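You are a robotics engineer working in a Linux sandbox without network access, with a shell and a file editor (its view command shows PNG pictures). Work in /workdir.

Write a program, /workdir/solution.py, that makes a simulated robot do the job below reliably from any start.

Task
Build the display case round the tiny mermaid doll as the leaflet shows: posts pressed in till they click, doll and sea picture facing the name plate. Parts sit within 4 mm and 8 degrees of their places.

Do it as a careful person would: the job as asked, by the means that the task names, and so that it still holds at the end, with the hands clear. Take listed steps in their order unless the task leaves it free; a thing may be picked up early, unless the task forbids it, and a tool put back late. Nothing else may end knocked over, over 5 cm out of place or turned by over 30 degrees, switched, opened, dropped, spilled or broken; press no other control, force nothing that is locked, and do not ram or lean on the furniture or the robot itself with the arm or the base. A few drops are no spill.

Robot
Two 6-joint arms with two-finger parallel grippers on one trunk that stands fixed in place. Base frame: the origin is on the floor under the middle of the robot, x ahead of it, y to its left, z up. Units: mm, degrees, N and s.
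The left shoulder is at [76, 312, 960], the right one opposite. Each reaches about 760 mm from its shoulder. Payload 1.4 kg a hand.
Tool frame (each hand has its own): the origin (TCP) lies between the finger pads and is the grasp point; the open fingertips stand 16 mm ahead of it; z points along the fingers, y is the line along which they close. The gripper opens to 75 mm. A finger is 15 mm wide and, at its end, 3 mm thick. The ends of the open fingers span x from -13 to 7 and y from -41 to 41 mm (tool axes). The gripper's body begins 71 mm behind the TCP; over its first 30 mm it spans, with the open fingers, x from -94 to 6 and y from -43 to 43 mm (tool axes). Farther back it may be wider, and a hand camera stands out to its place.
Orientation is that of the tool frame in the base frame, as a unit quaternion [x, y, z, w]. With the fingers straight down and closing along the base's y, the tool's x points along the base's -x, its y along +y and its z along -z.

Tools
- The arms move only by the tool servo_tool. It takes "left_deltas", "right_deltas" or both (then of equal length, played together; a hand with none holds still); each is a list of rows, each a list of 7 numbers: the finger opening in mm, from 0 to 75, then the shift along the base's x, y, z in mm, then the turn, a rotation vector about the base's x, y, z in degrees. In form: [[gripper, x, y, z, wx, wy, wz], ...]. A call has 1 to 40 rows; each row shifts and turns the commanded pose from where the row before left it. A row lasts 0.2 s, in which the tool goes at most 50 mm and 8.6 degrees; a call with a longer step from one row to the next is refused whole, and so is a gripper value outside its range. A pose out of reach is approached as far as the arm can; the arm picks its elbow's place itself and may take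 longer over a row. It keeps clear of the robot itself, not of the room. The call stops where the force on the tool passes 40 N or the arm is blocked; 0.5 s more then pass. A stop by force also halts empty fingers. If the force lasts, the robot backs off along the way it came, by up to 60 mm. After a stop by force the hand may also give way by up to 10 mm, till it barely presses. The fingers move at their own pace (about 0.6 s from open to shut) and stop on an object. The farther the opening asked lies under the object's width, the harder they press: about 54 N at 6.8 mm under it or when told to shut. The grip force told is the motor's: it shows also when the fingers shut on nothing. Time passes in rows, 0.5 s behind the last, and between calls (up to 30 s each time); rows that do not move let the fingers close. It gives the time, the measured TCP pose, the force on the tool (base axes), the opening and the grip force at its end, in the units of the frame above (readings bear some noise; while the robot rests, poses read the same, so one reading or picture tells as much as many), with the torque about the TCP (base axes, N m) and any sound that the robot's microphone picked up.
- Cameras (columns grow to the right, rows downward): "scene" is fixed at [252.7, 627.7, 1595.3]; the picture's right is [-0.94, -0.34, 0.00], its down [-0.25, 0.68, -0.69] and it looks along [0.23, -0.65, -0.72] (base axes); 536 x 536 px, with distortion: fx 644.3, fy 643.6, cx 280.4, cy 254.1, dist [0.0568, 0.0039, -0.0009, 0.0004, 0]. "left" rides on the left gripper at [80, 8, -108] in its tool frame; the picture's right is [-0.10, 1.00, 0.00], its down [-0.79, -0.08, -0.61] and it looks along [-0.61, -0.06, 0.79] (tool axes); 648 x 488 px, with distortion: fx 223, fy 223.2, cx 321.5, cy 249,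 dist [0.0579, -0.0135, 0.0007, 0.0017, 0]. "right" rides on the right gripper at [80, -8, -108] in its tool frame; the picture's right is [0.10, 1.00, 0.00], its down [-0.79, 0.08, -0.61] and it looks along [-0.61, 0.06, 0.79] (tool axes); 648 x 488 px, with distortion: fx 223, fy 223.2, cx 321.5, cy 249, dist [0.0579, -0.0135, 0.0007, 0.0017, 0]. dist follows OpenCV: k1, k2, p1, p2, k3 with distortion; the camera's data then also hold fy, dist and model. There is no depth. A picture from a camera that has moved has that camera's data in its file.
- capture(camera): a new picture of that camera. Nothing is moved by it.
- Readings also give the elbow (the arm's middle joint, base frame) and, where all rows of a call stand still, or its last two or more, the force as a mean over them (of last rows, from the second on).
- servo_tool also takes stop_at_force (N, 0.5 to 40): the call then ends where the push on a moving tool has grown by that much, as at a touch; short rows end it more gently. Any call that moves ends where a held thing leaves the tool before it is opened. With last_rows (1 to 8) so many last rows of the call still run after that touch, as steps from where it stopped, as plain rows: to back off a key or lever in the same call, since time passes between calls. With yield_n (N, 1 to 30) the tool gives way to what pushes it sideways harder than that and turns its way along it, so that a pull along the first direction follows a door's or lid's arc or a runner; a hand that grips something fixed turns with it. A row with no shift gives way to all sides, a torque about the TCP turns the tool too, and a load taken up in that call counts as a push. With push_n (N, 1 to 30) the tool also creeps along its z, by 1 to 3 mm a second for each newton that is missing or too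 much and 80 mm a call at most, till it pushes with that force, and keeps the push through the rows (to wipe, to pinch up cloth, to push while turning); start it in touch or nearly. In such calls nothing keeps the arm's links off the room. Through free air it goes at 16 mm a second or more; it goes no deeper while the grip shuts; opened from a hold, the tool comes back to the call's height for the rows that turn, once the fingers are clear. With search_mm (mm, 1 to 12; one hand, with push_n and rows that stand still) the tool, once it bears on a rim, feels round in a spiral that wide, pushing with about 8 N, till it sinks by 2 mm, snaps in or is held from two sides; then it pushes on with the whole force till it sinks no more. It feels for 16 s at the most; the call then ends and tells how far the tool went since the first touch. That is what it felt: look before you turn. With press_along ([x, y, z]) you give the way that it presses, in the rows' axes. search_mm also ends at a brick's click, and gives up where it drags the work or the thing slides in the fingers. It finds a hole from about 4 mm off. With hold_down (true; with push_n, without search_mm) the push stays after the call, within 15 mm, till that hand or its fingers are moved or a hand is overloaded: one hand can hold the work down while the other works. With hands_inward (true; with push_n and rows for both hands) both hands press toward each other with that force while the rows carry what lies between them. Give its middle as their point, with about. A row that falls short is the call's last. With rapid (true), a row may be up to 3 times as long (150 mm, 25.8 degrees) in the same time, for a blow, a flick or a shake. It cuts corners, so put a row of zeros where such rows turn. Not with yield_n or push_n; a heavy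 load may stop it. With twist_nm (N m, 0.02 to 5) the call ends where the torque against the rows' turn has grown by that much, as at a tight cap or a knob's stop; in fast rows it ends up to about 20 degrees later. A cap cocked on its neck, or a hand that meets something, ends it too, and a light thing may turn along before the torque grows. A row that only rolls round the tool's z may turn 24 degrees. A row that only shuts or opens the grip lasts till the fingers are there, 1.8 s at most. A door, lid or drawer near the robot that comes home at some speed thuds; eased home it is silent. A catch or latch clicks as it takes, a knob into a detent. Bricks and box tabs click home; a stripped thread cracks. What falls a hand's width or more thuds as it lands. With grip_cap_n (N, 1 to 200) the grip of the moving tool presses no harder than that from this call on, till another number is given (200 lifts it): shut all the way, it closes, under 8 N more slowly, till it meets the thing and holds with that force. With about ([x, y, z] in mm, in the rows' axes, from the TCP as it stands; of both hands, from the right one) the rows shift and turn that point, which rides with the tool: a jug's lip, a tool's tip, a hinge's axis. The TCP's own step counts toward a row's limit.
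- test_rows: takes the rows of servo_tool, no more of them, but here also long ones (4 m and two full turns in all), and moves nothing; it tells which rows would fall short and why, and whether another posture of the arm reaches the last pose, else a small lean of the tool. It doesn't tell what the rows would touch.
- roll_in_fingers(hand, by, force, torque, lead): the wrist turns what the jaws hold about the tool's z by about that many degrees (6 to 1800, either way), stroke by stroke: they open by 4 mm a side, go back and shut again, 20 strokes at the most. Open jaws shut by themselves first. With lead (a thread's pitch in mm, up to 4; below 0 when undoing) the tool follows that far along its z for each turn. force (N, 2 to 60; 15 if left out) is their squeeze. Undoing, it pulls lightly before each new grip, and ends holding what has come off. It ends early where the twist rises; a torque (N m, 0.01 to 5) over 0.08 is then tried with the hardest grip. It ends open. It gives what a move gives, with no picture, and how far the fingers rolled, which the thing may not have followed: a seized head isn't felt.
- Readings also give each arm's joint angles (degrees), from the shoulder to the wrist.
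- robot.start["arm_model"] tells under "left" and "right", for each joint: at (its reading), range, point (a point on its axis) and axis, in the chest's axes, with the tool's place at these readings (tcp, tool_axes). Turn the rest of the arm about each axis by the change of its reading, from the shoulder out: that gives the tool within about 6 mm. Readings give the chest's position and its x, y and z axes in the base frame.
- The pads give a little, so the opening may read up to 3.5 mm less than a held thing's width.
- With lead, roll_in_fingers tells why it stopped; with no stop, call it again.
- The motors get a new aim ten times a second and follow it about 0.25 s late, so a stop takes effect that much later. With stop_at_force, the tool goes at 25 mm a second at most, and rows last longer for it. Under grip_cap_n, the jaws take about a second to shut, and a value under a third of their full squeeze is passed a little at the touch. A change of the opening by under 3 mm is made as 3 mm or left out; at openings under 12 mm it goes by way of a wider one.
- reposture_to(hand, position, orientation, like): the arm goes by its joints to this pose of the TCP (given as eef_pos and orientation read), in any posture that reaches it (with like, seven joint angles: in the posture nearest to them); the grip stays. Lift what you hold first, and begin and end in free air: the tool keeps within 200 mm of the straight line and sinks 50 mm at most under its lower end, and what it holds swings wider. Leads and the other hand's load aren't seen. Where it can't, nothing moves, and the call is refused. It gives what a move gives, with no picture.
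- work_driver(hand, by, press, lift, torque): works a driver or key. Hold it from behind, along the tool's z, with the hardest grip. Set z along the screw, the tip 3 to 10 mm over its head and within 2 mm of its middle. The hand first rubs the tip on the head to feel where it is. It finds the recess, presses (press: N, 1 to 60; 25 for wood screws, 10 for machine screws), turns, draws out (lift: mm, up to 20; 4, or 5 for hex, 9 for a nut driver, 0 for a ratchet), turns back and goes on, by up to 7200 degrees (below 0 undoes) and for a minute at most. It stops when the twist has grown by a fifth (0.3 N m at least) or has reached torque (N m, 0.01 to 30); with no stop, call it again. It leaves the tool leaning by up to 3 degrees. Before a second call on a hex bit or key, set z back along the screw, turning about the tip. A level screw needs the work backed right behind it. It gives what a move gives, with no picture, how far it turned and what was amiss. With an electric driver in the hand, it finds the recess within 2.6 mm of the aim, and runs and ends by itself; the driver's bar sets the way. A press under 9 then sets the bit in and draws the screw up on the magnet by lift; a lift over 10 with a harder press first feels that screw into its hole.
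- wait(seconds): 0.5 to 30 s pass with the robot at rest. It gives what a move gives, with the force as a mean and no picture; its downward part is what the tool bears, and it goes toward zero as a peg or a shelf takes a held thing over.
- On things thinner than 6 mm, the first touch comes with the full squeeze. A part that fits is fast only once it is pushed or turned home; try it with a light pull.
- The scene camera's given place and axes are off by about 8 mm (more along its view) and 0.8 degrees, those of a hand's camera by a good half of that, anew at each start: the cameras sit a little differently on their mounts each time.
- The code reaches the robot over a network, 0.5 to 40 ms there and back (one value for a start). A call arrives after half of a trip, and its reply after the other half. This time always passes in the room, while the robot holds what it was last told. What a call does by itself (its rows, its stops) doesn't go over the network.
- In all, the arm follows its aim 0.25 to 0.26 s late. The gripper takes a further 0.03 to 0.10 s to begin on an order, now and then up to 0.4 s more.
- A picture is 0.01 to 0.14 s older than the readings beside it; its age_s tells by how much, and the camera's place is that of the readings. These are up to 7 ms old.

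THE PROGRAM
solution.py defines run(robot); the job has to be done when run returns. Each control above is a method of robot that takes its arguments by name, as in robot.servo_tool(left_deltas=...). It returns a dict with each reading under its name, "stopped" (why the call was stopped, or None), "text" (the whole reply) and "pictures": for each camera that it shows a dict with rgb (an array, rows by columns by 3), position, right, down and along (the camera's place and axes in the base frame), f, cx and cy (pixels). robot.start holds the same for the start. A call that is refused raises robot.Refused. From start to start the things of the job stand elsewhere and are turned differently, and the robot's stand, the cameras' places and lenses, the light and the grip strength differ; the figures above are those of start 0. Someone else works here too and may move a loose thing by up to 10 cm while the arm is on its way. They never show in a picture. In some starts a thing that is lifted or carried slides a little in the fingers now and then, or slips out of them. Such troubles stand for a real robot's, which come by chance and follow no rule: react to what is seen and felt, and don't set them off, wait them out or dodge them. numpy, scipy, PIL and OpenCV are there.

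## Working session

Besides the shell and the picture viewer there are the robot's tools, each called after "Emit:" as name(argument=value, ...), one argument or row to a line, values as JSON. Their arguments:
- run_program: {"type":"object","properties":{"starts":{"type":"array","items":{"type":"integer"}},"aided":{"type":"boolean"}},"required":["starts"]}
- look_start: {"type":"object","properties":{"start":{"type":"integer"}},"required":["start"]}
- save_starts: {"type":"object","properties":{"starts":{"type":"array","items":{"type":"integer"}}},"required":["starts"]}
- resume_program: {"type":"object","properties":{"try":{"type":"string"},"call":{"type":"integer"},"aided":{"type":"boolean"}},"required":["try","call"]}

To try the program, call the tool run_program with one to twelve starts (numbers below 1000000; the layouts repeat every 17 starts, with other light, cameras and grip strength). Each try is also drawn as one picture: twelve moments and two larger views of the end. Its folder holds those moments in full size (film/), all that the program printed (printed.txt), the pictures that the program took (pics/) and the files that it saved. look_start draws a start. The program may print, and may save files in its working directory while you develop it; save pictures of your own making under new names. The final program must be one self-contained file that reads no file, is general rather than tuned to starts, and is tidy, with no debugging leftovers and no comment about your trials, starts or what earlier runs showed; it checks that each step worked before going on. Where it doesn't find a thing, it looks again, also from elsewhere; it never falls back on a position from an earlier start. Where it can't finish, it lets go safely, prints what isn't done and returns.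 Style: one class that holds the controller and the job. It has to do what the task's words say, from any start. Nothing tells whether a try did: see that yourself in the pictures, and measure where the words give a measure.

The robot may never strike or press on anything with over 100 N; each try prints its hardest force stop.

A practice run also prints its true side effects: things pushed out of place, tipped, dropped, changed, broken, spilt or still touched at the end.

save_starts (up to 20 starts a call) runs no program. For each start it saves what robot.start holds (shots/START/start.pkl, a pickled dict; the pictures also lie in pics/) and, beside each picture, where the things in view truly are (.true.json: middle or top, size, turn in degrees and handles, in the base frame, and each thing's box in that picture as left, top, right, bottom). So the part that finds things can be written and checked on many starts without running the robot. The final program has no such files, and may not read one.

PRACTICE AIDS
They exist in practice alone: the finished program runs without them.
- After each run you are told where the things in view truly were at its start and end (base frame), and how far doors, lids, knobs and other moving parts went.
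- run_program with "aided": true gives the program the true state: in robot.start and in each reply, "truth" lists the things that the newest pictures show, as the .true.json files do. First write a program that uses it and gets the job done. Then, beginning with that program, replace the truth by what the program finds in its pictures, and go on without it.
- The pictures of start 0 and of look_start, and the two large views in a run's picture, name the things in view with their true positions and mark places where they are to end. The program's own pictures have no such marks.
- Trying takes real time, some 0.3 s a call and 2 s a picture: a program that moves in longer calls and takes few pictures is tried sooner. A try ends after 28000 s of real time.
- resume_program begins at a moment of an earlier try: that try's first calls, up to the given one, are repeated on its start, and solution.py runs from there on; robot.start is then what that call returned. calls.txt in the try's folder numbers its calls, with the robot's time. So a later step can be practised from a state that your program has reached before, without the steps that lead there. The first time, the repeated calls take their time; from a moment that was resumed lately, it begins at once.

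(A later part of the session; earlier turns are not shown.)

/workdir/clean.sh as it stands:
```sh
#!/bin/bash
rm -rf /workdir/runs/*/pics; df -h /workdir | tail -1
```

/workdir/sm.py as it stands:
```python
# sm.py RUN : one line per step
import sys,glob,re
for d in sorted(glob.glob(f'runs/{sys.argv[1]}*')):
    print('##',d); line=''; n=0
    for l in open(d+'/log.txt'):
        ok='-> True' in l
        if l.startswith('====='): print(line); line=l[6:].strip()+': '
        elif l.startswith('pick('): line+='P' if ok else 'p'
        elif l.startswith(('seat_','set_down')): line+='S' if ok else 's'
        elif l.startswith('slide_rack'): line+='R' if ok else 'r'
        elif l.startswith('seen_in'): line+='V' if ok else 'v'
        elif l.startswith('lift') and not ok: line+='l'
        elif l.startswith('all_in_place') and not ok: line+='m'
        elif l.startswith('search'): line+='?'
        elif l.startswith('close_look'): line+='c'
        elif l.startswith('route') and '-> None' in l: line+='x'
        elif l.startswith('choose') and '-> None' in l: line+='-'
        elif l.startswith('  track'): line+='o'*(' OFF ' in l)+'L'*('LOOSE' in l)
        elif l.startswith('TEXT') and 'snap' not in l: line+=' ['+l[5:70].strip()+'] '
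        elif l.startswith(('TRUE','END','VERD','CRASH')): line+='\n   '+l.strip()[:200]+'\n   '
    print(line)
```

Emit:
run_program(
  starts=[18,22,38,25],
  aided=true,
)

```text
start 18: the program ran to its end; ended at 791 s after 785 calls; force stops 0; side effects: none; picture: runs/022_start18/film.png
truly, at the start (base frame, mm): case plinth middle [434.0, 81.0, 741.0], turned -99.0 degrees; sea backdrop middle [563.0, 211.0, 791.0], turned -110.0 degrees; clear pane middle [521.0, 227.0, 791.0], turned -110.0 degrees; clear pane middle [479.0, 243.0, 791.0], turned -110.0 degrees; clear pane middle [437.0, 258.0, 791.0], turned -110.0 degrees; tiny mermaid doll middle [359.0, -37.0, 778.0], turned -67.0 degrees; case lid middle [612.0, -35.0, 749.0], turned -97.0 degrees; grooved post middle [438.0, -33.0, 800.0], turned -99.0 degrees; grooved post middle [493.0, -41.0, 800.0], turned -99.0 degrees; grooved post middle [431.0, -76.0, 800.0], turned -99.0 degrees; grooved post middle [486.0, -85.0, 800.0], turned -99.0 degrees; post block middle [462.0, -59.0, 739.0], turned -99.0 degrees; slotted block middle [500.0, 235.0, 740.0], turned -110.0 degrees; closed laptop middle [550.0, 464.0, 738.0], turned -9.0 degrees
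truly, at the end (base frame, mm): case plinth middle [434.0, 81.0, 741.0], turned -99.0 degrees; sea backdrop middle [483.0, 74.0, 808.0], turned -99.0 degrees; clear pane middle [441.0, 131.0, 808.0], turned -9.0 degrees; clear pane middle [426.0, 32.0, 808.0], turned -9.0 degrees; clear pane middle [385.0, 90.0, 808.0], turned 81.0 degrees; tiny mermaid doll middle [435.0, 82.0, 794.0], turned -99.0 degrees; case lid middle [434.0, 81.0, 880.0], turned -99.0 degrees; grooved post middle [491.0, 123.0, 804.0], turned -9.0 degrees; grooved post middle [377.0, 40.0, 804.0], turned -9.0 degrees; grooved post middle [475.0, 24.0, 804.0], turned -8.0 degrees; grooved post middle [392.0, 139.0, 804.0], turned -99.0 degrees; post block middle [462.0, -59.0, 739.0], turned -99.0 degrees; slotted block middle [497.0, 236.0, 740.0], turned -110.0 degrees; closed laptop middle [550.0, 464.0, 738.0], turned -9.0 degrees
The display case is built.
VERDICT PASS

start 22: the program ran to its end; ended at 723 s after 671 calls; force stops 0; side effects: none; picture: runs/022_start22/film.png
truly, at the start (base frame, mm): case plinth middle [434.0, 11.0, 741.0], turned -99.0 degrees; sea backdrop middle [539.0, 147.0, 791.0], turned -99.0 degrees; clear pane middle [494.0, 154.0, 791.0], turned -99.0 degrees; clear pane middle [450.0, 161.0, 791.0], turned -99.0 degrees; clear pane middle [406.0, 168.0, 791.0], turned -99.0 degrees; tiny mermaid doll middle [609.0, 84.0, 778.0], turned -170.0 degrees; case lid middle [612.0, -113.0, 749.0], turned -99.0 degrees; grooved post middle [440.0, -90.0, 800.0], turned -94.0 degrees; grooved post middle [496.0, -94.0, 800.0], turned -94.0 degrees; grooved post middle [437.0, -134.0, 800.0], turned -94.0 degrees; grooved post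 middle [493.0, -138.0, 800.0], turned -94.0 degrees; slotted block middle [472.0, 158.0, 740.0], turned -99.0 degrees; post block middle [466.0, -114.0, 739.0], turned -94.0 degrees; closed laptop middle [550.0, 393.0, 738.0], turned -9.0 degrees; photo printer middle [579.0, 487.0, 783.0], turned -9.0 degrees
truly, at the end (base frame, mm): case plinth middle [434.0, 11.0, 741.0], turned -99.0 degrees; sea backdrop middle [483.0, 2.0, 808.0], turned -99.0 degrees; clear pane middle [441.0, 60.0, 808.0], turned -10.0 degrees; clear pane middle [425.0, -38.0, 808.0], turned -10.0 degrees; clear pane middle [384.0, 19.0, 808.0], turned -99.0 degrees; tiny mermaid doll middle [434.0, 11.0, 794.0], turned -100.0 degrees; case lid middle [434.0, 11.0, 880.0], turned -99.0 degrees; grooved post middle [491.0, 52.0, 804.0], turned -10.0 degrees; grooved post middle [377.0, -31.0, 804.0], turned -99.0 degrees; grooved post middle [475.0, -46.0, 804.0], turned -9.0 degrees; grooved post middle [392.0, 68.0, 804.0], turned -99.0 degrees; slotted block middle [469.0, 159.0, 740.0], turned -97.0 degrees; post block middle [466.0, -114.0, 739.0], turned -94.0 degrees; closed laptop middle [550.0, 393.0, 738.0], turned -9.0 degrees; photo printer middle [579.0, 487.0, 783.0], turned -9.0 degrees
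The display case is built.
VERDICT PASS

start 38: the program ran to its end; ended at 752 s after 717 calls; force stops 0; side effects: none; picture: runs/022_start38/film.png
truly, at the start (base frame, mm): case plinth middle [434.0, 82.0, 741.0], turned -99.0 degrees; sea backdrop middle [624.0, 211.0, 791.0], turned -103.0 degrees; clear pane middle [580.0, 221.0, 791.0], turned -103.0 degrees; clear pane middle [536.0, 231.0, 791.0], turned -103.0 degrees; clear pane middle [493.0, 241.0, 791.0], turned -103.0 degrees; tiny mermaid doll middle [363.0, -43.0, 778.0], turned -69.0 degrees; case lid middle [608.0, -35.0, 749.0], turned -104.0 degrees; grooved post middle [445.0, -21.0, 800.0], turned -131.0 degrees; grooved post middle [487.0, -57.0, 800.0], turned -131.0 degrees; grooved post middle [416.0, -54.0, 800.0], turned -131.0 degrees; grooved post middle [459.0, -91.0, 800.0], turned -131.0 degrees; closed laptop middle [550.0, 464.0, 738.0], turned -9.0 degrees; photo printer middle [579.0, 558.0, 783.0], turned -9.0 degrees
truly, at the end (base frame, mm): case plinth middle [434.0, 82.0, 741.0], turned -99.0 degrees; sea backdrop middle [484.0, 74.0, 808.0], turned -99.0 degrees; clear pane middle [441.0, 131.0, 808.0], turned -9.0 degrees; clear pane middle [426.0, 32.0, 808.0], turned -9.0 degrees; clear pane middle [384.0, 90.0, 808.0], turned 81.0 degrees; tiny mermaid doll middle [434.0, 81.0, 794.0], turned -100.0 degrees; case lid middle [435.0, 82.0, 880.0], turned -99.0 degrees; grooved post middle [475.0, 24.0, 804.0], turned -99.0 degrees; grooved post middle [377.0, 40.0, 804.0], turned -99.0 degrees; grooved post middle [491.0, 123.0, 804.0], turned -98.0 degrees; grooved post middle [392.0, 139.0, 804.0], turned -98.0 degrees; closed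 laptop middle [550.0, 464.0, 738.0], turned -9.0 degrees; photo printer middle [579.0, 558.0, 783.0], turned -9.0 degrees
The display case is built.
VERDICT PASS

start 25: the program ran to its end; ended at 680 s after 629 calls; force stops 0; side effects: none; picture: runs/022_start25/film.png
truly, at the start (base frame, mm): case plinth middle [434.0, 81.0, 741.0], turned -99.0 degrees; sea backdrop middle [605.0, 234.0, 791.0], turned -93.0 degrees; clear pane middle [560.0, 236.0, 791.0], turned -93.0 degrees; clear pane middle [515.0, 239.0, 791.0], turned -93.0 degrees; clear pane middle [470.0, 241.0, 791.0], turned -93.0 degrees; tiny mermaid doll middle [367.0, -36.0, 778.0], turned -57.0 degrees; case lid middle [612.0, -42.0, 749.0], turned -99.0 degrees; grooved post middle [438.0, -33.0, 800.0], turned -99.0 degrees; grooved post middle [493.0, -41.0, 800.0], turned -99.0 degrees; grooved post middle [431.0, -76.0, 800.0], turned -99.0 degrees; grooved post middle [486.0, -85.0, 800.0], turned -99.0 degrees; post block middle [462.0, -59.0, 739.0], turned -99.0 degrees; closed laptop middle [550.0, 464.0, 738.0], turned -9.0 degrees; photo printer middle [579.0, 557.0, 783.0], turned -9.0 degrees
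truly, at the end (base frame, mm): case plinth middle [434.0, 81.0, 741.0], turned -99.0 degrees; sea backdrop middle [484.0, 74.0, 808.0], turned -99.0 degrees; clear pane middle [442.0, 131.0, 808.0], turned -9.0 degrees; clear pane middle [426.0, 32.0, 808.0], turned -9.0 degrees; clear pane middle [384.0, 90.0, 808.0], turned -99.0 degrees; tiny mermaid doll middle [434.0, 82.0, 794.0], turned -98.0 degrees; case lid middle [434.0, 82.0, 880.0], turned -99.0 degrees; grooved post middle [491.0, 123.0, 804.0], turned -9.0 degrees; grooved post middle [377.0, 40.0, 804.0], turned -7.0 degrees; grooved post middle [475.0, 24.0, 804.0], turned -99.0 degrees; grooved post middle [392.0, 139.0, 804.0], turned -99.0 degrees; post block middle [462.0, -58.0, 739.0], turned -99.0 degrees; closed laptop middle [550.0, 464.0, 738.0], turned -9.0 degrees; photo printer middle [579.0, 557.0, 783.0], turned -9.0 degrees; slotted block middle [541.0, 236.0, 740.0], turned -92.0 degrees
The display case is built.
VERDICT PASS
```

```bash
cd /workdir; python3 sm.py 022 | grep -v "^ *$" | cut -c1-150; ./clean.sh
```

```text
## runs/022_start18
???c??c??c??c?L
left back post 69.3: oLPSV
right back post 118.0: LPLLSLV
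sea backdrop 191.4: --------LPLLLLLLLLRLpLLLPSV
doll 294.0: PLsSLV
left front post 374.5: LPLLLSV
right front post 424.3: PLLLsLsLSV
left pane 529.0: PsSV
right pane 603.5: PLSV
front pane 657.0: LPLRPLLSV
lid 739.3: oLooLooPoLoooLooooooSooV
   END 790.9 10
   VERDICT PASS
## runs/022_start22
???L?c??c?o?c??c?
left back post 57.9: LPSoLV
right back post 127.5: oLLPLLLLLLSLV
sea backdrop 191.8: LPRLPSV
doll 288.0: LPLSV
left front post 343.1: LLPLLLLLsLLLSV
right front post 427.7: PLLLSLV
left pane 477.6: PSV
right pane 542.9: LPLLLLLLLLLLLLLLLLLSLLV
front pane 606.4: LLPRPLLSV
lid 672.0: LPSV
   END 722.5 10
   VERDICT PASS
## runs/022_start25
???c??c??c??cL?
left back post 58.6: LPLSV
right back post 117.0: LPLLSLV
sea backdrop 158.3: -----LLPLLLLLLLRLPLLLSV
doll 244.6: PLsLSLV
left front post 319.7: PLLSV
right front post 371.5: LPLLSLLV
left pane 426.0: PoLSV
right pane 481.4: PSV
front pane 532.4: LLPLLoLoLoLoLoLLRPoLLSV
lid 625.5: LLPLSV
   END 679.7 10
   VERDICT PASS
## runs/022_start38
??L?c?o?co?o?co?o?coL?o
left back post 60.0: oooLooPoooooooooosoLoooooLSooV
right back post 128.2: LLPSV
sea backdrop 175.7: ----------LLPLLLLRLpLpLpLLLPLSV
doll 291.9: LPLLSV
left front post 342.0: LLPLLSV
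right front post 398.1: LPSV
left pane 452.7: PLSV
right pane 510.2: LPLLLLLLLLLLSV
front pane 564.2: prLLPLLLooLRPoLsLLSV
lid 703.6: LPoLSV
   END 752.4 10
   VERDICT PASS
/dev/vda        252G  5.3G   76G   7% /
```

Emit:
run_program(
  starts=[24,26,27,28,29,30,31,32,33,34,36,37],
  aided=true,
)

```text
start 24: the simulator could not run this start; take another

start 26: the simulator could not run this start; take another

start 27: the program did not end by itself; ended at 15 s after 10 calls; force stops 0; side effects: none; picture: runs/023_start27/film.png
truly, at the start (base frame, mm): case plinth middle [434.0, 11.0, 741.0], turned -99.0 degrees; sea backdrop middle [568.0, 171.0, 791.0], turned -96.0 degrees; clear pane middle [524.0, 176.0, 791.0], turned -96.0 degrees; clear pane middle [479.0, 181.0, 791.0], turned -96.0 degrees; clear pane middle [434.0, 186.0, 791.0], turned -96.0 degrees; tiny mermaid doll middle [353.0, -136.0, 778.0], turned -57.0 degrees; case lid middle [618.0, -99.0, 749.0], turned -98.0 degrees; grooved post middle [438.0, -103.0, 800.0], turned -99.0 degrees; grooved post middle [493.0, -112.0, 800.0], turned -99.0 degrees; grooved post middle [431.0, -147.0, 800.0], turned -99.0 degrees; grooved post middle [487.0, -155.0, 800.0], turned -99.0 degrees; photo printer middle [579.0, 487.0, 783.0], turned -9.0 degrees; closed laptop middle [550.0, 393.0, 738.0], turned -9.0 degrees
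truly, at the end (base frame, mm): case plinth middle [434.0, 11.0, 741.0], turned -99.0 degrees; sea backdrop middle [568.0, 171.0, 791.0], turned -96.0 degrees; clear pane middle [524.0, 176.0, 791.0], turned -96.0 degrees; clear pane middle [479.0, 181.0, 791.0], turned -96.0 degrees; clear pane middle [434.0, 186.0, 791.0], turned -96.0 degrees; tiny mermaid doll middle [353.0, -136.0, 778.0], turned -57.0 degrees; case lid middle [618.0, -99.0, 749.0], turned -98.0 degrees; grooved post middle [438.0, -103.0, 800.0], turned -99.0 degrees; grooved post middle [493.0, -112.0, 800.0], turned -99.0 degrees; grooved post middle [431.0, -147.0, 800.0], turned -99.0 degrees; grooved post middle [487.0, -155.0, 800.0], turned -99.0 degrees; slotted block middle [501.0, 179.0, 740.0], turned -96.0 degrees; post block middle [462.0, -129.0, 739.0], turned -99.0 degrees; closed laptop middle [550.0, 393.0, 738.0], turned -9.0 degrees; photo printer middle [579.0, 487.0, 783.0], turned -9.0 degrees

start 28: the program ran to its end; ended at 880 s after 634 calls; force stops 0; side effects: none; picture: runs/023_start28/film.png
truly, at the start (base frame, mm): case plinth middle [398.0, 117.0, 741.0], turned -99.0 degrees; sea backdrop middle [583.0, 244.0, 791.0], turned -94.0 degrees; clear pane middle [538.0, 246.0, 791.0], turned -94.0 degrees; clear pane middle [494.0, 249.0, 791.0], turned -94.0 degrees; clear pane middle [449.0, 252.0, 791.0], turned -94.0 degrees; tiny mermaid doll middle [324.0, 0.0, 778.0], turned -65.0 degrees; case lid middle [576.0, -6.0, 749.0], turned -99.0 degrees; grooved post middle [409.0, -1.0, 800.0], turned -106.0 degrees; grooved post middle [463.0, -16.0, 800.0], turned -106.0 degrees; grooved post middle [397.0, -43.0, 800.0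], turned -106.0 degrees; grooved post middle [451.0, -58.0, 800.0], turned -106.0 degrees; slotted block middle [516.0, 248.0, 740.0], turned -94.0 degrees; post block middle [430.0, -29.0, 739.0], turned -106.0 degrees; closed laptop middle [514.0, 499.0, 738.0], turned -9.0 degrees; pencil case middle [690.0, -758.0, 892.0], turned -124.0 degrees
truly, at the end (base frame, mm): case plinth middle [399.0, 117.0, 741.0], turned -99.0 degrees; sea backdrop middle [449.0, 110.0, 808.0], turned -99.0 degrees; clear pane middle [406.0, 166.0, 808.0], turned -9.0 degrees; clear pane middle [391.0, 68.0, 808.0], turned -9.0 degrees; clear pane middle [349.0, 125.0, 808.0], turned -99.0 degrees; tiny mermaid doll middle [399.0, 116.0, 794.0], turned -99.0 degrees; case lid middle [583.0, -3.0, 749.0], turned -97.0 degrees; grooved post middle [440.0, 60.0, 804.0], turned -99.0 degrees; grooved post middle [341.0, 75.0, 804.0], turned -99.0 degrees; grooved post middle [456.0, 159.0, 804.0], turned -10.0 degrees; grooved post middle [357.0, 174.0, 804.0], turned -99.0 degrees; slotted block middle [530.0, 251.0, 740.0], turned -93.0 degrees; post block middle [430.0, -29.0, 739.0], turned -106.0 degrees; closed laptop middle [514.0, 499.0, 738.0], turned -9.0 degrees; pencil case middle [690.0, -758.0, 892.0], turned -124.0 degrees
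Stopped: the lid slipped out of the fingers. Not done: lid.
VERDICT FAIL lid[  89.7  200.5 -131.5]y2t0

start 29: the program ran to its end; ended at 932 s after 706 calls; force stops 0; side effects: none; picture: runs/023_start29/film.png
truly, at the start (base frame, mm): case plinth middle [434.0, 11.0, 741.0], turned -99.0 degrees; sea backdrop middle [590.0, 153.0, 791.0], turned -106.0 degrees; clear pane middle [547.0, 165.0, 791.0], turned -106.0 degrees; clear pane middle [504.0, 178.0, 791.0], turned -106.0 degrees; clear pane middle [460.0, 190.0, 791.0], turned -106.0 degrees; tiny mermaid doll middle [363.0, -114.0, 778.0], turned -69.0 degrees; case lid middle [608.0, -107.0, 749.0], turned -101.0 degrees; grooved post middle [438.0, -103.0, 800.0], turned -99.0 degrees; grooved post middle [493.0, -112.0, 800.0], turned -99.0 degrees; grooved post middle [431.0, -147.0, 800.0], turned -99.0 degrees; grooved post middle [486.0, -156.0, 800.0], turned -99.0 degrees; post block middle [462.0, -129.0, 739.0], turned -99.0 degrees; photo printer middle [579.0, 487.0, 783.0], turned -9.0 degrees; closed laptop middle [550.0, 393.0, 738.0], turned -9.0 degrees
truly, at the end (base frame, mm): case plinth middle [434.0, 11.0, 741.0], turned -99.0 degrees; sea backdrop middle [484.0, 3.0, 808.0], turned -99.0 degrees; clear pane middle [442.0, 60.0, 808.0], turned -9.0 degrees; clear pane middle [426.0, -39.0, 808.0], turned -9.0 degrees; clear pane middle [385.0, 19.0, 808.0], turned -99.0 degrees; tiny mermaid doll middle [434.0, 10.0, 794.0], turned -98.0 degrees; case lid middle [434.0, 10.0, 880.0], turned -99.0 degrees; grooved post middle [475.0, -47.0, 804.0], turned -99.0 degrees; grooved post middle [392.0, 68.0, 804.0], turned -99.0 degrees; grooved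 post middle [491.0, 52.0, 804.0], turned -98.0 degrees; grooved post middle [377.0, -31.0, 804.0], turned -10.0 degrees; photo printer middle [579.0, 487.0, 783.0], turned -9.0 degrees; post block middle [462.0, -129.0, 739.0], turned -99.0 degrees; closed laptop middle [550.0, 393.0, 738.0], turned -9.0 degrees
The display case is built.
VERDICT PASS

start 30: the program ran to its end; ended at 3580 s after 3194 calls; force stops 0; side effects: dc pane2 on the floor; picture: runs/023_start30/film.png
truly, at the start (base frame, mm): case plinth middle [434.0, -60.0, 741.0], turned -99.0 degrees; sea backdrop middle [543.0, 97.0, 791.0], turned -97.0 degrees; clear pane middle [498.0, 102.0, 791.0], turned -97.0 degrees; clear pane middle [454.0, 108.0, 791.0], turned -97.0 degrees; clear pane middle [409.0, 114.0, 791.0], turned -97.0 degrees; tiny mermaid doll middle [355.0, -170.0, 778.0], turned -45.0 degrees; case lid middle [612.0, -183.0, 749.0], turned -99.0 degrees; grooved post middle [433.0, -171.0, 800.0], turned -102.0 degrees; grooved post middle [488.0, -183.0, 800.0], turned -102.0 degrees; grooved post middle [424.0, -214.0, 800.0], turned -102.0 degrees; grooved post middle [479.0, -226.0, 800.0], turned -102.0 degrees; post block middle [456.0, -199.0, 739.0], turned -102.0 degrees; photo printer middle [579.0, 416.0, 783.0], turned -9.0 degrees; closed laptop middle [550.0, 322.0, 738.0], turned -9.0 degrees; slotted block middle [476.0, 105.0, 740.0], turned -97.0 degrees
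truly, at the end (base frame, mm): case plinth middle [434.0, -60.0, 741.0], turned -99.0 degrees; sea backdrop middle [483.0, -68.0, 808.0], turned -99.0 degrees; clear pane middle [426.0, -109.0, 808.0], turned -10.0 degrees; clear pane middle [443.0, -10.0, 808.0], turned -10.0 degrees; clear pane middle [88.0, 359.0, 6.0], turned -172.0 degrees; tiny mermaid doll middle [435.0, -59.0, 794.0], turned -99.0 degrees; case lid middle [612.0, -183.0, 749.0], turned -99.0 degrees; grooved post middle [491.0, -19.0, 804.0], turned 170.0 degrees; grooved post middle [393.0, -2.0, 804.0], turned -99.0 degrees; grooved post middle [475.0, -117.0, 804.0], turned -100.0 degrees; grooved post middle [376.0, -101.0, 804.0], turned -99.0 degrees; post block middle [456.0, -199.0, 739.0], turned -102.0 degrees; photo printer middle [579.0, 416.0, 783.0], turned -9.0 degrees; closed laptop middle [550.0, 322.0, 738.0], turned -9.0 degrees; slotted block middle [478.0, 102.0, 740.0], turned -96.0 degrees
Stopped: the front pane won't go into its place. Not done: front pane, lid.
VERDICT FAIL front pane[49.6 49.8 -0.5]y89t0 lid[  93.6  195.  -131.5]y0t0

start 31: the program ran to its end; ended at 839 s after 611 calls; force stops 0; side effects: none; picture: runs/023_start31/film.png
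truly, at the start (base frame, mm): case plinth middle [434.0, 82.0, 741.0], turned -99.0 degrees; sea backdrop middle [545.0, 245.0, 791.0], turned -97.0 degrees; clear pane middle [500.0, 250.0, 791.0], turned -97.0 degrees; clear pane middle [456.0, 256.0, 791.0], turned -97.0 degrees; clear pane middle [411.0, 262.0, 791.0], turned -97.0 degrees; tiny mermaid doll middle [363.0, -43.0, 778.0], turned -69.0 degrees; case lid middle [612.0, -42.0, 749.0], turned -99.0 degrees; grooved post middle [441.0, -35.0, 800.0], turned -90.0 degrees; grooved post middle [497.0, -34.0, 800.0], turned -90.0 degrees; grooved post middle [441.0, -79.0, 800.0], turned -90.0 degrees; grooved post middle [497.0, -78.0, 800.0], turned -90.0 degrees; photo printer middle [579.0, 558.0, 783.0], turned -9.0 degrees; closed laptop middle [550.0, 464.0, 738.0], turned -9.0 degrees; slotted block middle [478.0, 253.0, 740.0], turned -97.0 degrees
truly, at the end (base frame, mm): case plinth middle [434.0, 82.0, 741.0], turned -99.0 degrees; sea backdrop middle [484.0, 74.0, 808.0], turned -99.0 degrees; clear pane middle [442.0, 131.0, 808.0], turned -9.0 degrees; clear pane middle [426.0, 32.0, 808.0], turned -9.0 degrees; clear pane middle [385.0, 90.0, 808.0], turned -99.0 degrees; tiny mermaid doll middle [434.0, 81.0, 794.0], turned -99.0 degrees; case lid middle [435.0, 82.0, 880.0], turned -99.0 degrees; grooved post middle [491.0, 123.0, 804.0], turned -9.0 degrees; grooved post middle [377.0, 40.0, 804.0], turned -9.0 degrees; grooved post middle [475.0, 24.0, 804.0], turned -9.0 degrees; grooved post middle [392.0, 139.0, 804.0], turned -99.0 degrees; photo printer middle [579.0, 558.0, 783.0], turned -9.0 degrees; closed laptop middle [550.0, 464.0, 738.0], turned -9.0 degrees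; slotted block middle [476.0, 253.0, 740.0], turned -96.0 degrees
The display case is built.
VERDICT PASS

start 32: the simulator could not run this start; take another

start 33: the program ran to its end; ended at 123 s after 56 calls; force stops 0; side effects: none; picture: runs/023_start33/film.png
truly, at the start (base frame, mm): case plinth middle [399.0, 264.0, 741.0], turned -54.0 degrees; sea backdrop middle [403.0, 484.0, 791.0], turned -44.0 degrees; clear pane middle [372.0, 451.0, 791.0], turned -44.0 degrees; clear pane middle [341.0, 419.0, 791.0], turned -44.0 degrees; clear pane middle [310.0, 386.0, 791.0], turned -44.0 degrees; tiny mermaid doll middle [432.0, 126.0, 778.0], turned -21.0 degrees; case lid middle [612.0, 303.0, 749.0], turned -54.0 degrees; grooved post middle [483.0, 187.0, 800.0], turned -54.0 degrees; grooved post middle [528.0, 220.0, 800.0], turned -54.0 degrees; grooved post middle [509.0, 151.0, 800.0], turned -54.0 degrees; grooved post middle [554.0, 184.0, 800.0], turned -54.0 degrees; slotted block middle [357.0, 435.0, 740.0], turned -44.0 degrees; closed laptop middle [211.0, 616.0, 738.0], turned 36.0 degrees; post block middle [518.0, 185.0, 739.0], turned -54.0 degrees; photo printer middle [165.0, 704.0, 783.0], turned 36.0 degrees
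truly, at the end (base frame, mm): case plinth middle [399.0, 264.0, 741.0], turned -54.0 degrees; sea backdrop middle [403.0, 484.0, 791.0], turned -44.0 degrees; clear pane middle [372.0, 451.0, 791.0], turned -44.0 degrees; clear pane middle [341.0, 419.0, 791.0], turned -44.0 degrees; clear pane middle [310.0, 386.0, 791.0], turned -44.0 degrees; tiny mermaid doll middle [432.0, 126.0, 778.0], turned -21.0 degrees; case lid middle [612.0, 303.0, 749.0], turned -54.0 degrees; grooved post middle [483.0, 187.0, 800.0], turned -54.0 degrees; grooved post middle [528.0, 220.0, 800.0], turned -54.0 degrees; grooved post middle [509.0, 151.0, 800.0], turned -54.0 degrees; grooved post middle [554.0, 184.0, 800.0], turned -54.0 degrees; slotted block middle [357.0, 435.0, 740.0], turned -44.0 degrees; closed laptop middle [211.0, 616.0, 738.0], turned 36.0 degrees; post block middle [518.0, 185.0, 739.0], turned -54.0 degrees; photo printer middle [165.0, 704.0, 783.0], turned 36.0 degrees
Stopped: the left back post won't go into its place. Not done: left back post, right back post, sea backdrop, doll, left front post, right front post, left pane, right pane, front pane, lid.
VERDICT FAIL left back post[161.4  28.5  -4. ]y0t0 right back post[ 61.7 -27.3  -4. ]y0t0 sea backdrop[-175.6   82.5  -17.5]y10t0 doll[131.  -54.4 -16.5]y33t0 left front post[161.7  72.7  -4. ]y0t0 right front post[61.7 72.7 -4. ]y0t0 left pane[ -0.3 101.  -17.5]y-80t0 right pane[ -0.3 201.  -17.5]y-80t0 front pane[-151.    49.7  -17.5]y10t0 lid[  93.6  195.2 -131.5]y0t0

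start 34: the program ran to its end; ended at 909 s after 688 calls; force stops 0; side effects: none; picture: runs/023_start34/film.png
truly, at the start (base frame, mm): case plinth middle [434.0, 11.0, 741.0], turned -99.0 degrees; sea backdrop middle [563.0, 155.0, 791.0], turned -97.0 degrees; clear pane middle [518.0, 160.0, 791.0], turned -97.0 degrees; clear pane middle [474.0, 165.0, 791.0], turned -97.0 degrees; clear pane middle [429.0, 171.0, 791.0], turned -97.0 degrees; tiny mermaid doll middle [354.0, -130.0, 778.0], turned -67.0 degrees; case lid middle [612.0, -113.0, 749.0], turned -99.0 degrees; grooved post middle [452.0, -93.0, 800.0], turned -89.0 degrees; grooved post middle [508.0, -92.0, 800.0], turned -89.0 degrees; grooved post middle [453.0, -137.0, 800.0], turned -89.0 degrees; grooved post middle [509.0, -136.0, 800.0], turned -89.0 degrees; post block middle [480.0, -115.0, 739.0], turned -89.0 degrees; photo printer middle [579.0, 487.0, 783.0], turned -9.0 degrees; closed laptop middle [550.0, 393.0, 738.0], turned -9.0 degrees; slotted block middle [496.0, 163.0, 740.0], turned -97.0 degrees
truly, at the end (base frame, mm): case plinth middle [434.0, 11.0, 741.0], turned -99.0 degrees; sea backdrop middle [484.0, 3.0, 808.0], turned -99.0 degrees; clear pane middle [426.0, -39.0, 808.0], turned -9.0 degrees; clear pane middle [441.0, 61.0, 808.0], turned -9.0 degrees; clear pane middle [384.0, 18.0, 808.0], turned -99.0 degrees; tiny mermaid doll middle [435.0, 11.0, 794.0], turned -99.0 degrees; case lid middle [435.0, 11.0, 880.0], turned -99.0 degrees; grooved post middle [491.0, 52.0, 804.0], turned -9.0 degrees; grooved post middle [377.0, -31.0, 804.0], turned -100.0 degrees; grooved post middle [475.0, -46.0, 804.0], turned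 -9.0 degrees; grooved post middle [392.0, 68.0, 804.0], turned -99.0 degrees; post block middle [480.0, -115.0, 739.0], turned -89.0 degrees; photo printer middle [579.0, 487.0, 783.0], turned -9.0 degrees; closed laptop middle [550.0, 393.0, 738.0], turned -9.0 degrees; slotted block middle [494.0, 163.0, 740.0], turned -97.0 degrees
The display case is built.
VERDICT PASS

start 36: the program ran to its end; ended at 1648 s after 1447 calls; force stops 0; side effects: none; picture: runs/023_start36/film.png
truly, at the start (base frame, mm): case plinth middle [399.0, 264.0, 741.0], turned -54.0 degrees; sea backdrop middle [417.0, 474.0, 791.0], turned -58.0 degrees; clear pane middle [379.0, 450.0, 791.0], turned -58.0 degrees; clear pane middle [341.0, 426.0, 791.0], turned -58.0 degrees; clear pane middle [303.0, 402.0, 791.0], turned -58.0 degrees; tiny mermaid doll middle [418.0, 121.0, 778.0], turned -97.0 degrees; case lid middle [612.0, 303.0, 749.0], turned -54.0 degrees; grooved post middle [495.0, 209.0, 800.0], turned -79.0 degrees; grooved post middle [550.0, 219.0, 800.0], turned -79.0 degrees; grooved post middle [503.0, 166.0, 800.0], turned -79.0 degrees; grooved post middle [558.0, 176.0, 800.0], turned -79.0 degrees; slotted block middle [360.0, 438.0, 740.0], turned -58.0 degrees; post block middle [526.0, 193.0, 739.0], turned -79.0 degrees; closed laptop middle [211.0, 616.0, 738.0], turned 36.0 degrees
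truly, at the end (base frame, mm): case plinth middle [398.0, 266.0, 741.0], turned -56.0 degrees; sea backdrop middle [439.0, 294.0, 808.0], turned -55.0 degrees; clear pane middle [370.0, 307.0, 808.0], turned 34.0 degrees; clear pane middle [426.0, 225.0, 808.0], turned 34.0 degrees; clear pane middle [357.0, 237.0, 808.0], turned -56.0 degrees; tiny mermaid doll middle [398.0, 266.0, 794.0], turned -59.0 degrees; case lid middle [398.0, 266.0, 880.0], turned -57.0 degrees; grooved post middle [467.0, 253.0, 804.0], turned -56.0 degrees; grooved post middle [385.0, 196.0, 804.0], turned -146.0 degrees; grooved post middle [411.0, 335.0, 804.0], turned 34.0 degrees; grooved post middle [328.0, 279.0, 804.0], turned -57.0 degrees; slotted block middle [360.0, 438.0, 740.0], turned -58.0 degrees; post block middle [525.0, 192.0, 739.0], turned -80.0 degrees; closed laptop middle [211.0, 616.0, 738.0], turned 36.0 degrees
The display case is built.
VERDICT PASS doll[ 0.   0.  -0.5]y-3t0

start 37: the program ran to its end; ended at 1213 s after 981 calls; force stops 0; side effects: none; picture: runs/023_start37/film.png
truly, at the start (base frame, mm): case plinth middle [434.0, -60.0, 741.0], turned -99.0 degrees; sea backdrop middle [598.0, 68.0, 791.0], turned -103.0 degrees; clear pane middle [554.0, 78.0, 791.0], turned -103.0 degrees; clear pane middle [511.0, 88.0, 791.0], turned -103.0 degrees; clear pane middle [467.0, 98.0, 791.0], turned -103.0 degrees; tiny mermaid doll middle [354.0, -174.0, 778.0], turned 112.0 degrees; case lid middle [612.0, -183.0, 749.0], turned -99.0 degrees; grooved post middle [438.0, -174.0, 800.0], turned -99.0 degrees; grooved post middle [493.0, -183.0, 800.0], turned -99.0 degrees; grooved post middle [431.0, -217.0,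 800.0], turned -99.0 degrees; grooved post middle [486.0, -226.0, 800.0], turned -99.0 degrees; photo printer middle [579.0, 416.0, 783.0], turned -9.0 degrees; closed laptop middle [550.0, 322.0, 738.0], turned -9.0 degrees; mermaid doll middle [511.0, 761.0, 866.0], turned -9.0 degrees
truly, at the end (base frame, mm): case plinth middle [434.0, -60.0, 741.0], turned -99.0 degrees; sea backdrop middle [484.0, -67.0, 808.0], turned -99.0 degrees; clear pane middle [426.0, -109.0, 808.0], turned 171.0 degrees; clear pane middle [442.0, -11.0, 808.0], turned -9.0 degrees; clear pane middle [384.0, -51.0, 808.0], turned -99.0 degrees; tiny mermaid doll middle [434.0, -60.0, 794.0], turned -99.0 degrees; case lid middle [434.0, -60.0, 880.0], turned -99.0 degrees; grooved post middle [491.0, -18.0, 804.0], turned 171.0 degrees; grooved post middle [392.0, -3.0, 804.0], turned -99.0 degrees; grooved post middle [475.0, -117.0, 804.0], turned -99.0 degrees; grooved post middle [377.0, -101.0, 804.0], turned -99.0 degrees; photo printer middle [579.0, 416.0, 783.0], turned -9.0 degrees; closed laptop middle [550.0, 322.0, 738.0], turned -9.0 degrees; mermaid doll middle [511.0, 761.0, 866.0], turned -9.0 degrees
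The display case is built.
VERDICT PASS
```

```bash
cd /workdir; free -g; ls runs/023_start27 runs/023_start24 2>&1 | head -30; cat runs/023_start27/printed.txt | tail -5; tail -3 runs/023_start27/log.txt | cut -c1-200; python3 sm.py 023 | grep -v "^ *$" | cut -c1-220; ./clean.sh
```

```text
               total        used        free      shared  buff/cache   available
Mem:               3           0           2           0           0           3
Swap:              0           0           0
runs/023_start24:
joints.txt
log.txt
pics
printed.txt
shot001.pkl
shot002.pkl
shot003.pkl
shot004.pkl
shot005.pkl
shot006.pkl
shot007.pkl
shot008.pkl
solution.py

runs/023_start27:
calls.txt
film
film.png
joints.txt
log.txt
pics
printed.txt
shot001.pkl
shot002.pkl
shot003.pkl
shot004.pkl
shot005.pkl
shot006.pkl
solution.py
route(left,[22.58 -1.43 92.88 70.95 93.86 11.98]) -> <(16, 6)> cpu0 
   #10 t=15.1 l n=18 p=[ 329.1  197.9 1037.6] lag=[ 3.6 -9.  -3.  -1.1 -0.4 -0.4] F=[-0.8  3.8  1. ] w=74.7
  track l6 plinth:87 
## runs/023_start24
???c?o?co?o
## runs/023_start26
?L??c??cL??c
## runs/023_start27
??
## runs/023_start28
???c??c??c??c?oLo
left back post 91.1: PLLSV
right back post 162.3: PSV
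sea backdrop 227.4: -----PLLLLLLLLoLroLpLLLPSV
doll 344.0: LPLLSV
left front post 410.8: oLLoLPLLSV
right front post 489.5: ?PSV
left pane 555.7: LLLPLSV
right pane 635.8: LLPLoLoLoLoLLLLLLLLLLSV
front pane 722.1: LPLLLLRPLLSLV
lid 843.6: LLP [stopped in row 12 (left hand): the held thing left the tool; the] ool
   END 879.3 9
   VERDICT FAIL lid[  89.7  200.5 -131.5]y2t0
## runs/023_start29
???c??c??c??c?
left back post 87.5: PLSV
right back post 163.3: PSV
sea backdrop 223.9: -----LPLLLLLLoLLLRLPLoLSV
doll 345.2: PsLSV
left front post 444.1: PLLsSV
right front post 547.5: LPLLSV
left pane 609.2: LPSV
right pane 674.7: PSV
front pane 756.1: LPLLRLPLSV
lid 867.4: LPSV
   END 931.4 10
   VERDICT PASS
## runs/023_start30
??L?c??c??c??c?
left back post 68.2: oLLLPSV
right back post 149.5: PLSV
sea backdrop 212.2: -PLRLPLsLLLLLssLLLsLLsLLLLLsLLLsooLLsLsLSV
doll 762.6: PSLV
left front post 835.4: oLLLoLPLoLooooooSooV
right front post 907.1: oLLPLSV
left pane 967.3: PsLSV
right pane 1090.3: PoL [left hand out of reach, approached as far as the arm can: row 20] oLL [left hand out of reach, approached as far as the arm can: row 5 (] sLLsLLssLLLLSV
front pane 1375.7: LPoLRPssLsLssssssLsssssLsLsLLssssLSPsssLLsssssLLssLssssssssssssLssLssLsLs [heard: thud] ooooopoooLoopooooopooooopooooopooooop
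   END 3578.8 8
   VERDICT FAIL front pane[49.6 49.8 -0.5]y89t0 lid[  93.6  195.  -131.5]y0t0
## runs/023_start31
???c??c??c??c?oLo
left back post 90.5: LPLSV
right back post 155.3: LPLSV
sea backdrop 213.7: -LLPLLLLRPLSV
doll 339.1: LPSV
left front post 392.1: PLLLLSV
right front post 453.3: ?PSLV
left pane 511.0: PLSV
right pane 583.0: PLSV
front pane 658.4: PLLRPSV
lid 758.1: PSV
   END 838.1 10
   VERDICT PASS
## runs/023_start32
???c??c??c
## runs/023_start33
????L?c??c?c??c???c?
left back post 78.8: pppppppLp
   END 122.5 0
   VERDICT FAIL left back post[161.4  28.5  -4. ]y0t0 right back post[ 61.7 -27.3  -4. ]y0t0 sea backdrop[-175.6   82.5  -17.5]y10t0 doll[131.  -54.4 -16.5]y33t0 left front post[161.7  72.7  -4. ]y0t0 ri
## runs/023_start34
???c??c??c??c?
left back post 67.9: PSV
right back post 161.0: LPLSV
sea backdrop 230.3: PLLLLRLPSV
doll 343.9: PsLSV
left front post 429.8: LLPLLSLV
right front post 497.6: PLLLSV
left pane 563.2: LLPSV
right pane 618.3: LLPLLLLSV
front pane 686.3: PRLPLLLLSLoLcoLcvooooPoSV
lid 854.5: LLPSV
   END 908.7 10
   VERDICT PASS
## runs/023_start36
??L?cL??c??c??c?
left back post 46.3: LPSLV
right back post 143.0: LPLSV
sea backdrop 209.9: LLLPLLSV
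doll 289.8:  [left hand out of reach, approached as far as the arm can: row 14]  [left hand out of reach, approached as far as the arm can: row 1 (]  [left hand out of reach, approached as far as the arm can: row 1 (]  [
left front post 383.4: PsSV
right front post 485.5: LPLsssLssSV
left pane 731.6: PLLSLV
right pane 809.6: PsLsssssoLssssssssLsLSV
front pane 1339.9: PssLSV
lid 1497.4: LPLsLLsLsLLsSV
   END 1647.0 10
   VERDICT PASS doll[ 0.   0.  -0.5]y-3t0
## runs/023_start37
???c??c??c??c?
left back post 72.8: LPsLSV
right back post 185.2: PSV
sea backdrop 244.6: ----PLLLLLLRLLPLssLssLLSV
doll 505.4: PLSV
left front post 566.5: PLSV
right front post 624.1: LPSV
left pane 675.9: LLPLSV
right pane 734.9: PssSV
front pane 876.5: PLLLoRLPLLLsssLLSV
lid 1098.5: PssSV
   END 1212.4 10
   VERDICT PASS
/dev/vda        252G  7.0G   75G   9% /
```

```bash
cd /workdir; sed -n '/===== left back/,$p' runs/023_start33/log.txt | grep -v '^route\|^viewp\|^CHECK' | cut -c1-200 | head -20; echo; sed -n '/===== lid/,$p' runs/023_start28/log.txt | grep -v '^route\|^viewp\|^CHECK' | cut -c1-260 | head -30
```

```text
===== left back post 78.8
choose((post 0,post 1,post 2,post 3),plinth,[-50.  50.  11.]y0) -> [post 3 left az180 ln30 x0 z108 rooms [32. 47.] clear 15 worth -3.2] cpu0 
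   #28 t=89.7 r n=11 p=[391.5  82.5 889.3] lag=[-1.2  1.9  9.3  1.4 -1.4  1.4] F=[ 5.6  5.  -0.2] w=75.0
   #29 t=93.4 l n=14 p=[527.4 164.6 904.8] lag=[ 4.8 -7.3 -0.8 -0.8 -1.  -1.5] F=[-10.1   2.1  -1.5] w=34.3
  track l15 plinth:23 doll:16 lid:49 block:30 post0:42 post2:38 post3:35 
  track r16 plinth:96 doll:85 lid:84 rack:93 block:83 post0:50 post1:79 post2:83 post3:100 pane0:78 pane1:59 pane2:59 backdrop:100 
all_in_place(post 3) -> True cpu1 
pick() -> False cpu1 astray [ 28.  162.5  -4.5  -0.1  -0.1 -90.2]
bring() -> False cpu1 astray [ 28.  162.5  -4.5  -0.1  -0.1 -90.2]
choose((post 0,post 1,post 2,post 3),plinth,[-50.  50.  11.]y0) -> [post 3 left az180 ln30 x0 z108 rooms [32. 47.] clear 15 worth -3.2] cpu0 
   #32 t=96.1 l n=3 p=[527.6 164.4 905.7] lag=[-0.5 -5.2  1.2 -0.5  0.1 -1.5] F=[-8.6  2.6 -2.8] w=34.3
  track l17 plinth:30 doll:12 lid:52 block:26 post0:27 post2:34 post3:32 
  track r18 plinth:95 doll:82 lid:71 rack:93 block:77 post0:49 post1:69 post2:83 post3:86 pane0:63 pane1:57 pane2:55 backdrop:99 
all_in_place(post 3) -> True cpu1 
pick() -> False cpu1 astray [ 28.  162.5  -4.5  -0.   -0.1 -90.3]
bring() -> False cpu1 astray [ 28.  162.5  -4.5  -0.   -0.1 -90.3]
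choose((post 0,post 1,post 2,post 3),plinth,[-50.  50.  11.]y0) -> [post 3 left az180 ln30 x0 z108 rooms [32. 47.] clear 15 worth -3.2] cpu0 
   #35 t=99.0 l n=3 p=[528.4 163.9 908.1] lag=[-0.8 -4.8 -0.5 -0.4  0.2 -1.4] F=[-4.6  1.1 -1.7] w=34.3
  track l19 doll:16 lid:50 block:26 post0:33 post2:37 post3:30 
  track r20 plinth:96 doll:84 lid:82 rack:93 block:79 post0:44 post1:76 post2:85 post3:97 pane0:78 pane1:54 pane2:50 backdrop:99 

===== lid 843.6
choose((lid),plinth,[  0.   0. 131.]y0) -> [lid left az-45 ln40 x0 z31 rooms [21. 51.] clear 15 worth -5.0] cpu0 
   #616 t=850.8 r n=21 p=[ 281.   -94.9 1009.3] lag=[-0.2  3.  -0.7  0.4 -0.4 -0.5] F=[ 4.2 -0.5  3.3] w=75.0
   #617 t=855.6 l n=19 p=[586.4  -7.3 816.7] lag=[ -1.5   1.1 -16.6   0.4   1.    1.2] F=[ 1.7 -0.4  1.7] w=44.0
  track l247 lid:94 block:83 LOOSE:all 
  track r248 plinth:77 doll:49 lid:95 rack:79 block:84 post0:30 post1:33 post2:79 post3:49 pane0:0 pane1:30 pane2:74 backdrop:56 
all_in_place(lid) -> True cpu0 
   #620 t=857.6 l n=2 p=[584.3 -13.7 811.8] lag=[ 2.2 -4.9 -6.7 -1.1 -0.2 -0. ] F=[-10.4   4.6   0.8] w=44.0
   #621 t=860.0 l n=8 p=[585.1 -15.7 764.5] lag=[ -4.4   1.3 -16.5   0.1   0.8  -0.5] F=[-0.2 -1.5  3.2] w=44.0
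  track l249 lid:78 block:83 LOOSE:block[ 1 -1  0  0  0  0] 
   #623 t=861.7 l n=2 p=[586.1 -15.2 764. ] lag=[ -4.7   2.4 -19.1   1.    0.7  -0.4] F=[ 1.6 -0.2  3.5] w=44.0
   #624 t=862.9 l n=2 p=[585.5 -15.  760.9] lag=[ -3.9   5.7 -19.1   1.2   1.1   0.2] F=[ 2.8 -1.1  3.3] w=44.0
   #625 t=864.0 l n=1 p=[586.1 -15.6 761.4] lag=[ -4.4   6.2 -19.1   1.3   1.4   0.3] F=[ 1.  -1.7  4.5] w=21.8
  track l250 lid:80 block:88 
  track r251 plinth:71 doll:49 lid:95 block:71 post0:32 post1:46 post2:75 post3:30 pane0:8 pane1:44 pane2:85 backdrop:58 
pick() -> True cpu1 astray [ 196.4  -94.9 -131.     0.     0.    -0.2]
   #628 t=868.7 l n=16 p=[589.7 -16.3 873.9] lag=[0. 0. 0. 0. 0. 0.] F=[-1.6  0.8 -0.9] w=0.0
TEXT stopped in row 12 (left hand): the held thing left the tool; the commanded pose is now the measured one stopped in row 12 (left hand): the held thing left the tool; the commanded pose is now the measured one
  track l252 lid:11 block:32  OFF lid[ -2.  -6. 113.]y-2t0
  track r253 plinth:68 doll:44 lid:34 rack:46 block:73 post0:31 post1:40 post2:72 post3:31 pane0:5 pane1:36 pane2:74 backdrop:61  OFF lid[ -2.  -5. 113.]y-2t0
lift() -> False cpu1 astray [199.7 -95.5 -18.8  -0.2  -0.8  -0.1]
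   #631 t=874.7 l n=17 p=[329.9 218.2 986.4] lag=[-6.3  1.9 -0.7  0.3  0.5  1.1] F=[ 5.8 -1.9  1.8] w=75.0
   #632 t=879.3 r n=18 p=[ 363.1 -464.2  949.9] lag=[ 0.3 -3.3 -1.9 -0.5  0.2  0.3] F=[-7.6  3.5 -2.5] w=75.0
END 879.3 9
VERDICT FAIL lid[  89.7  200.5 -131.5]y2t0
```

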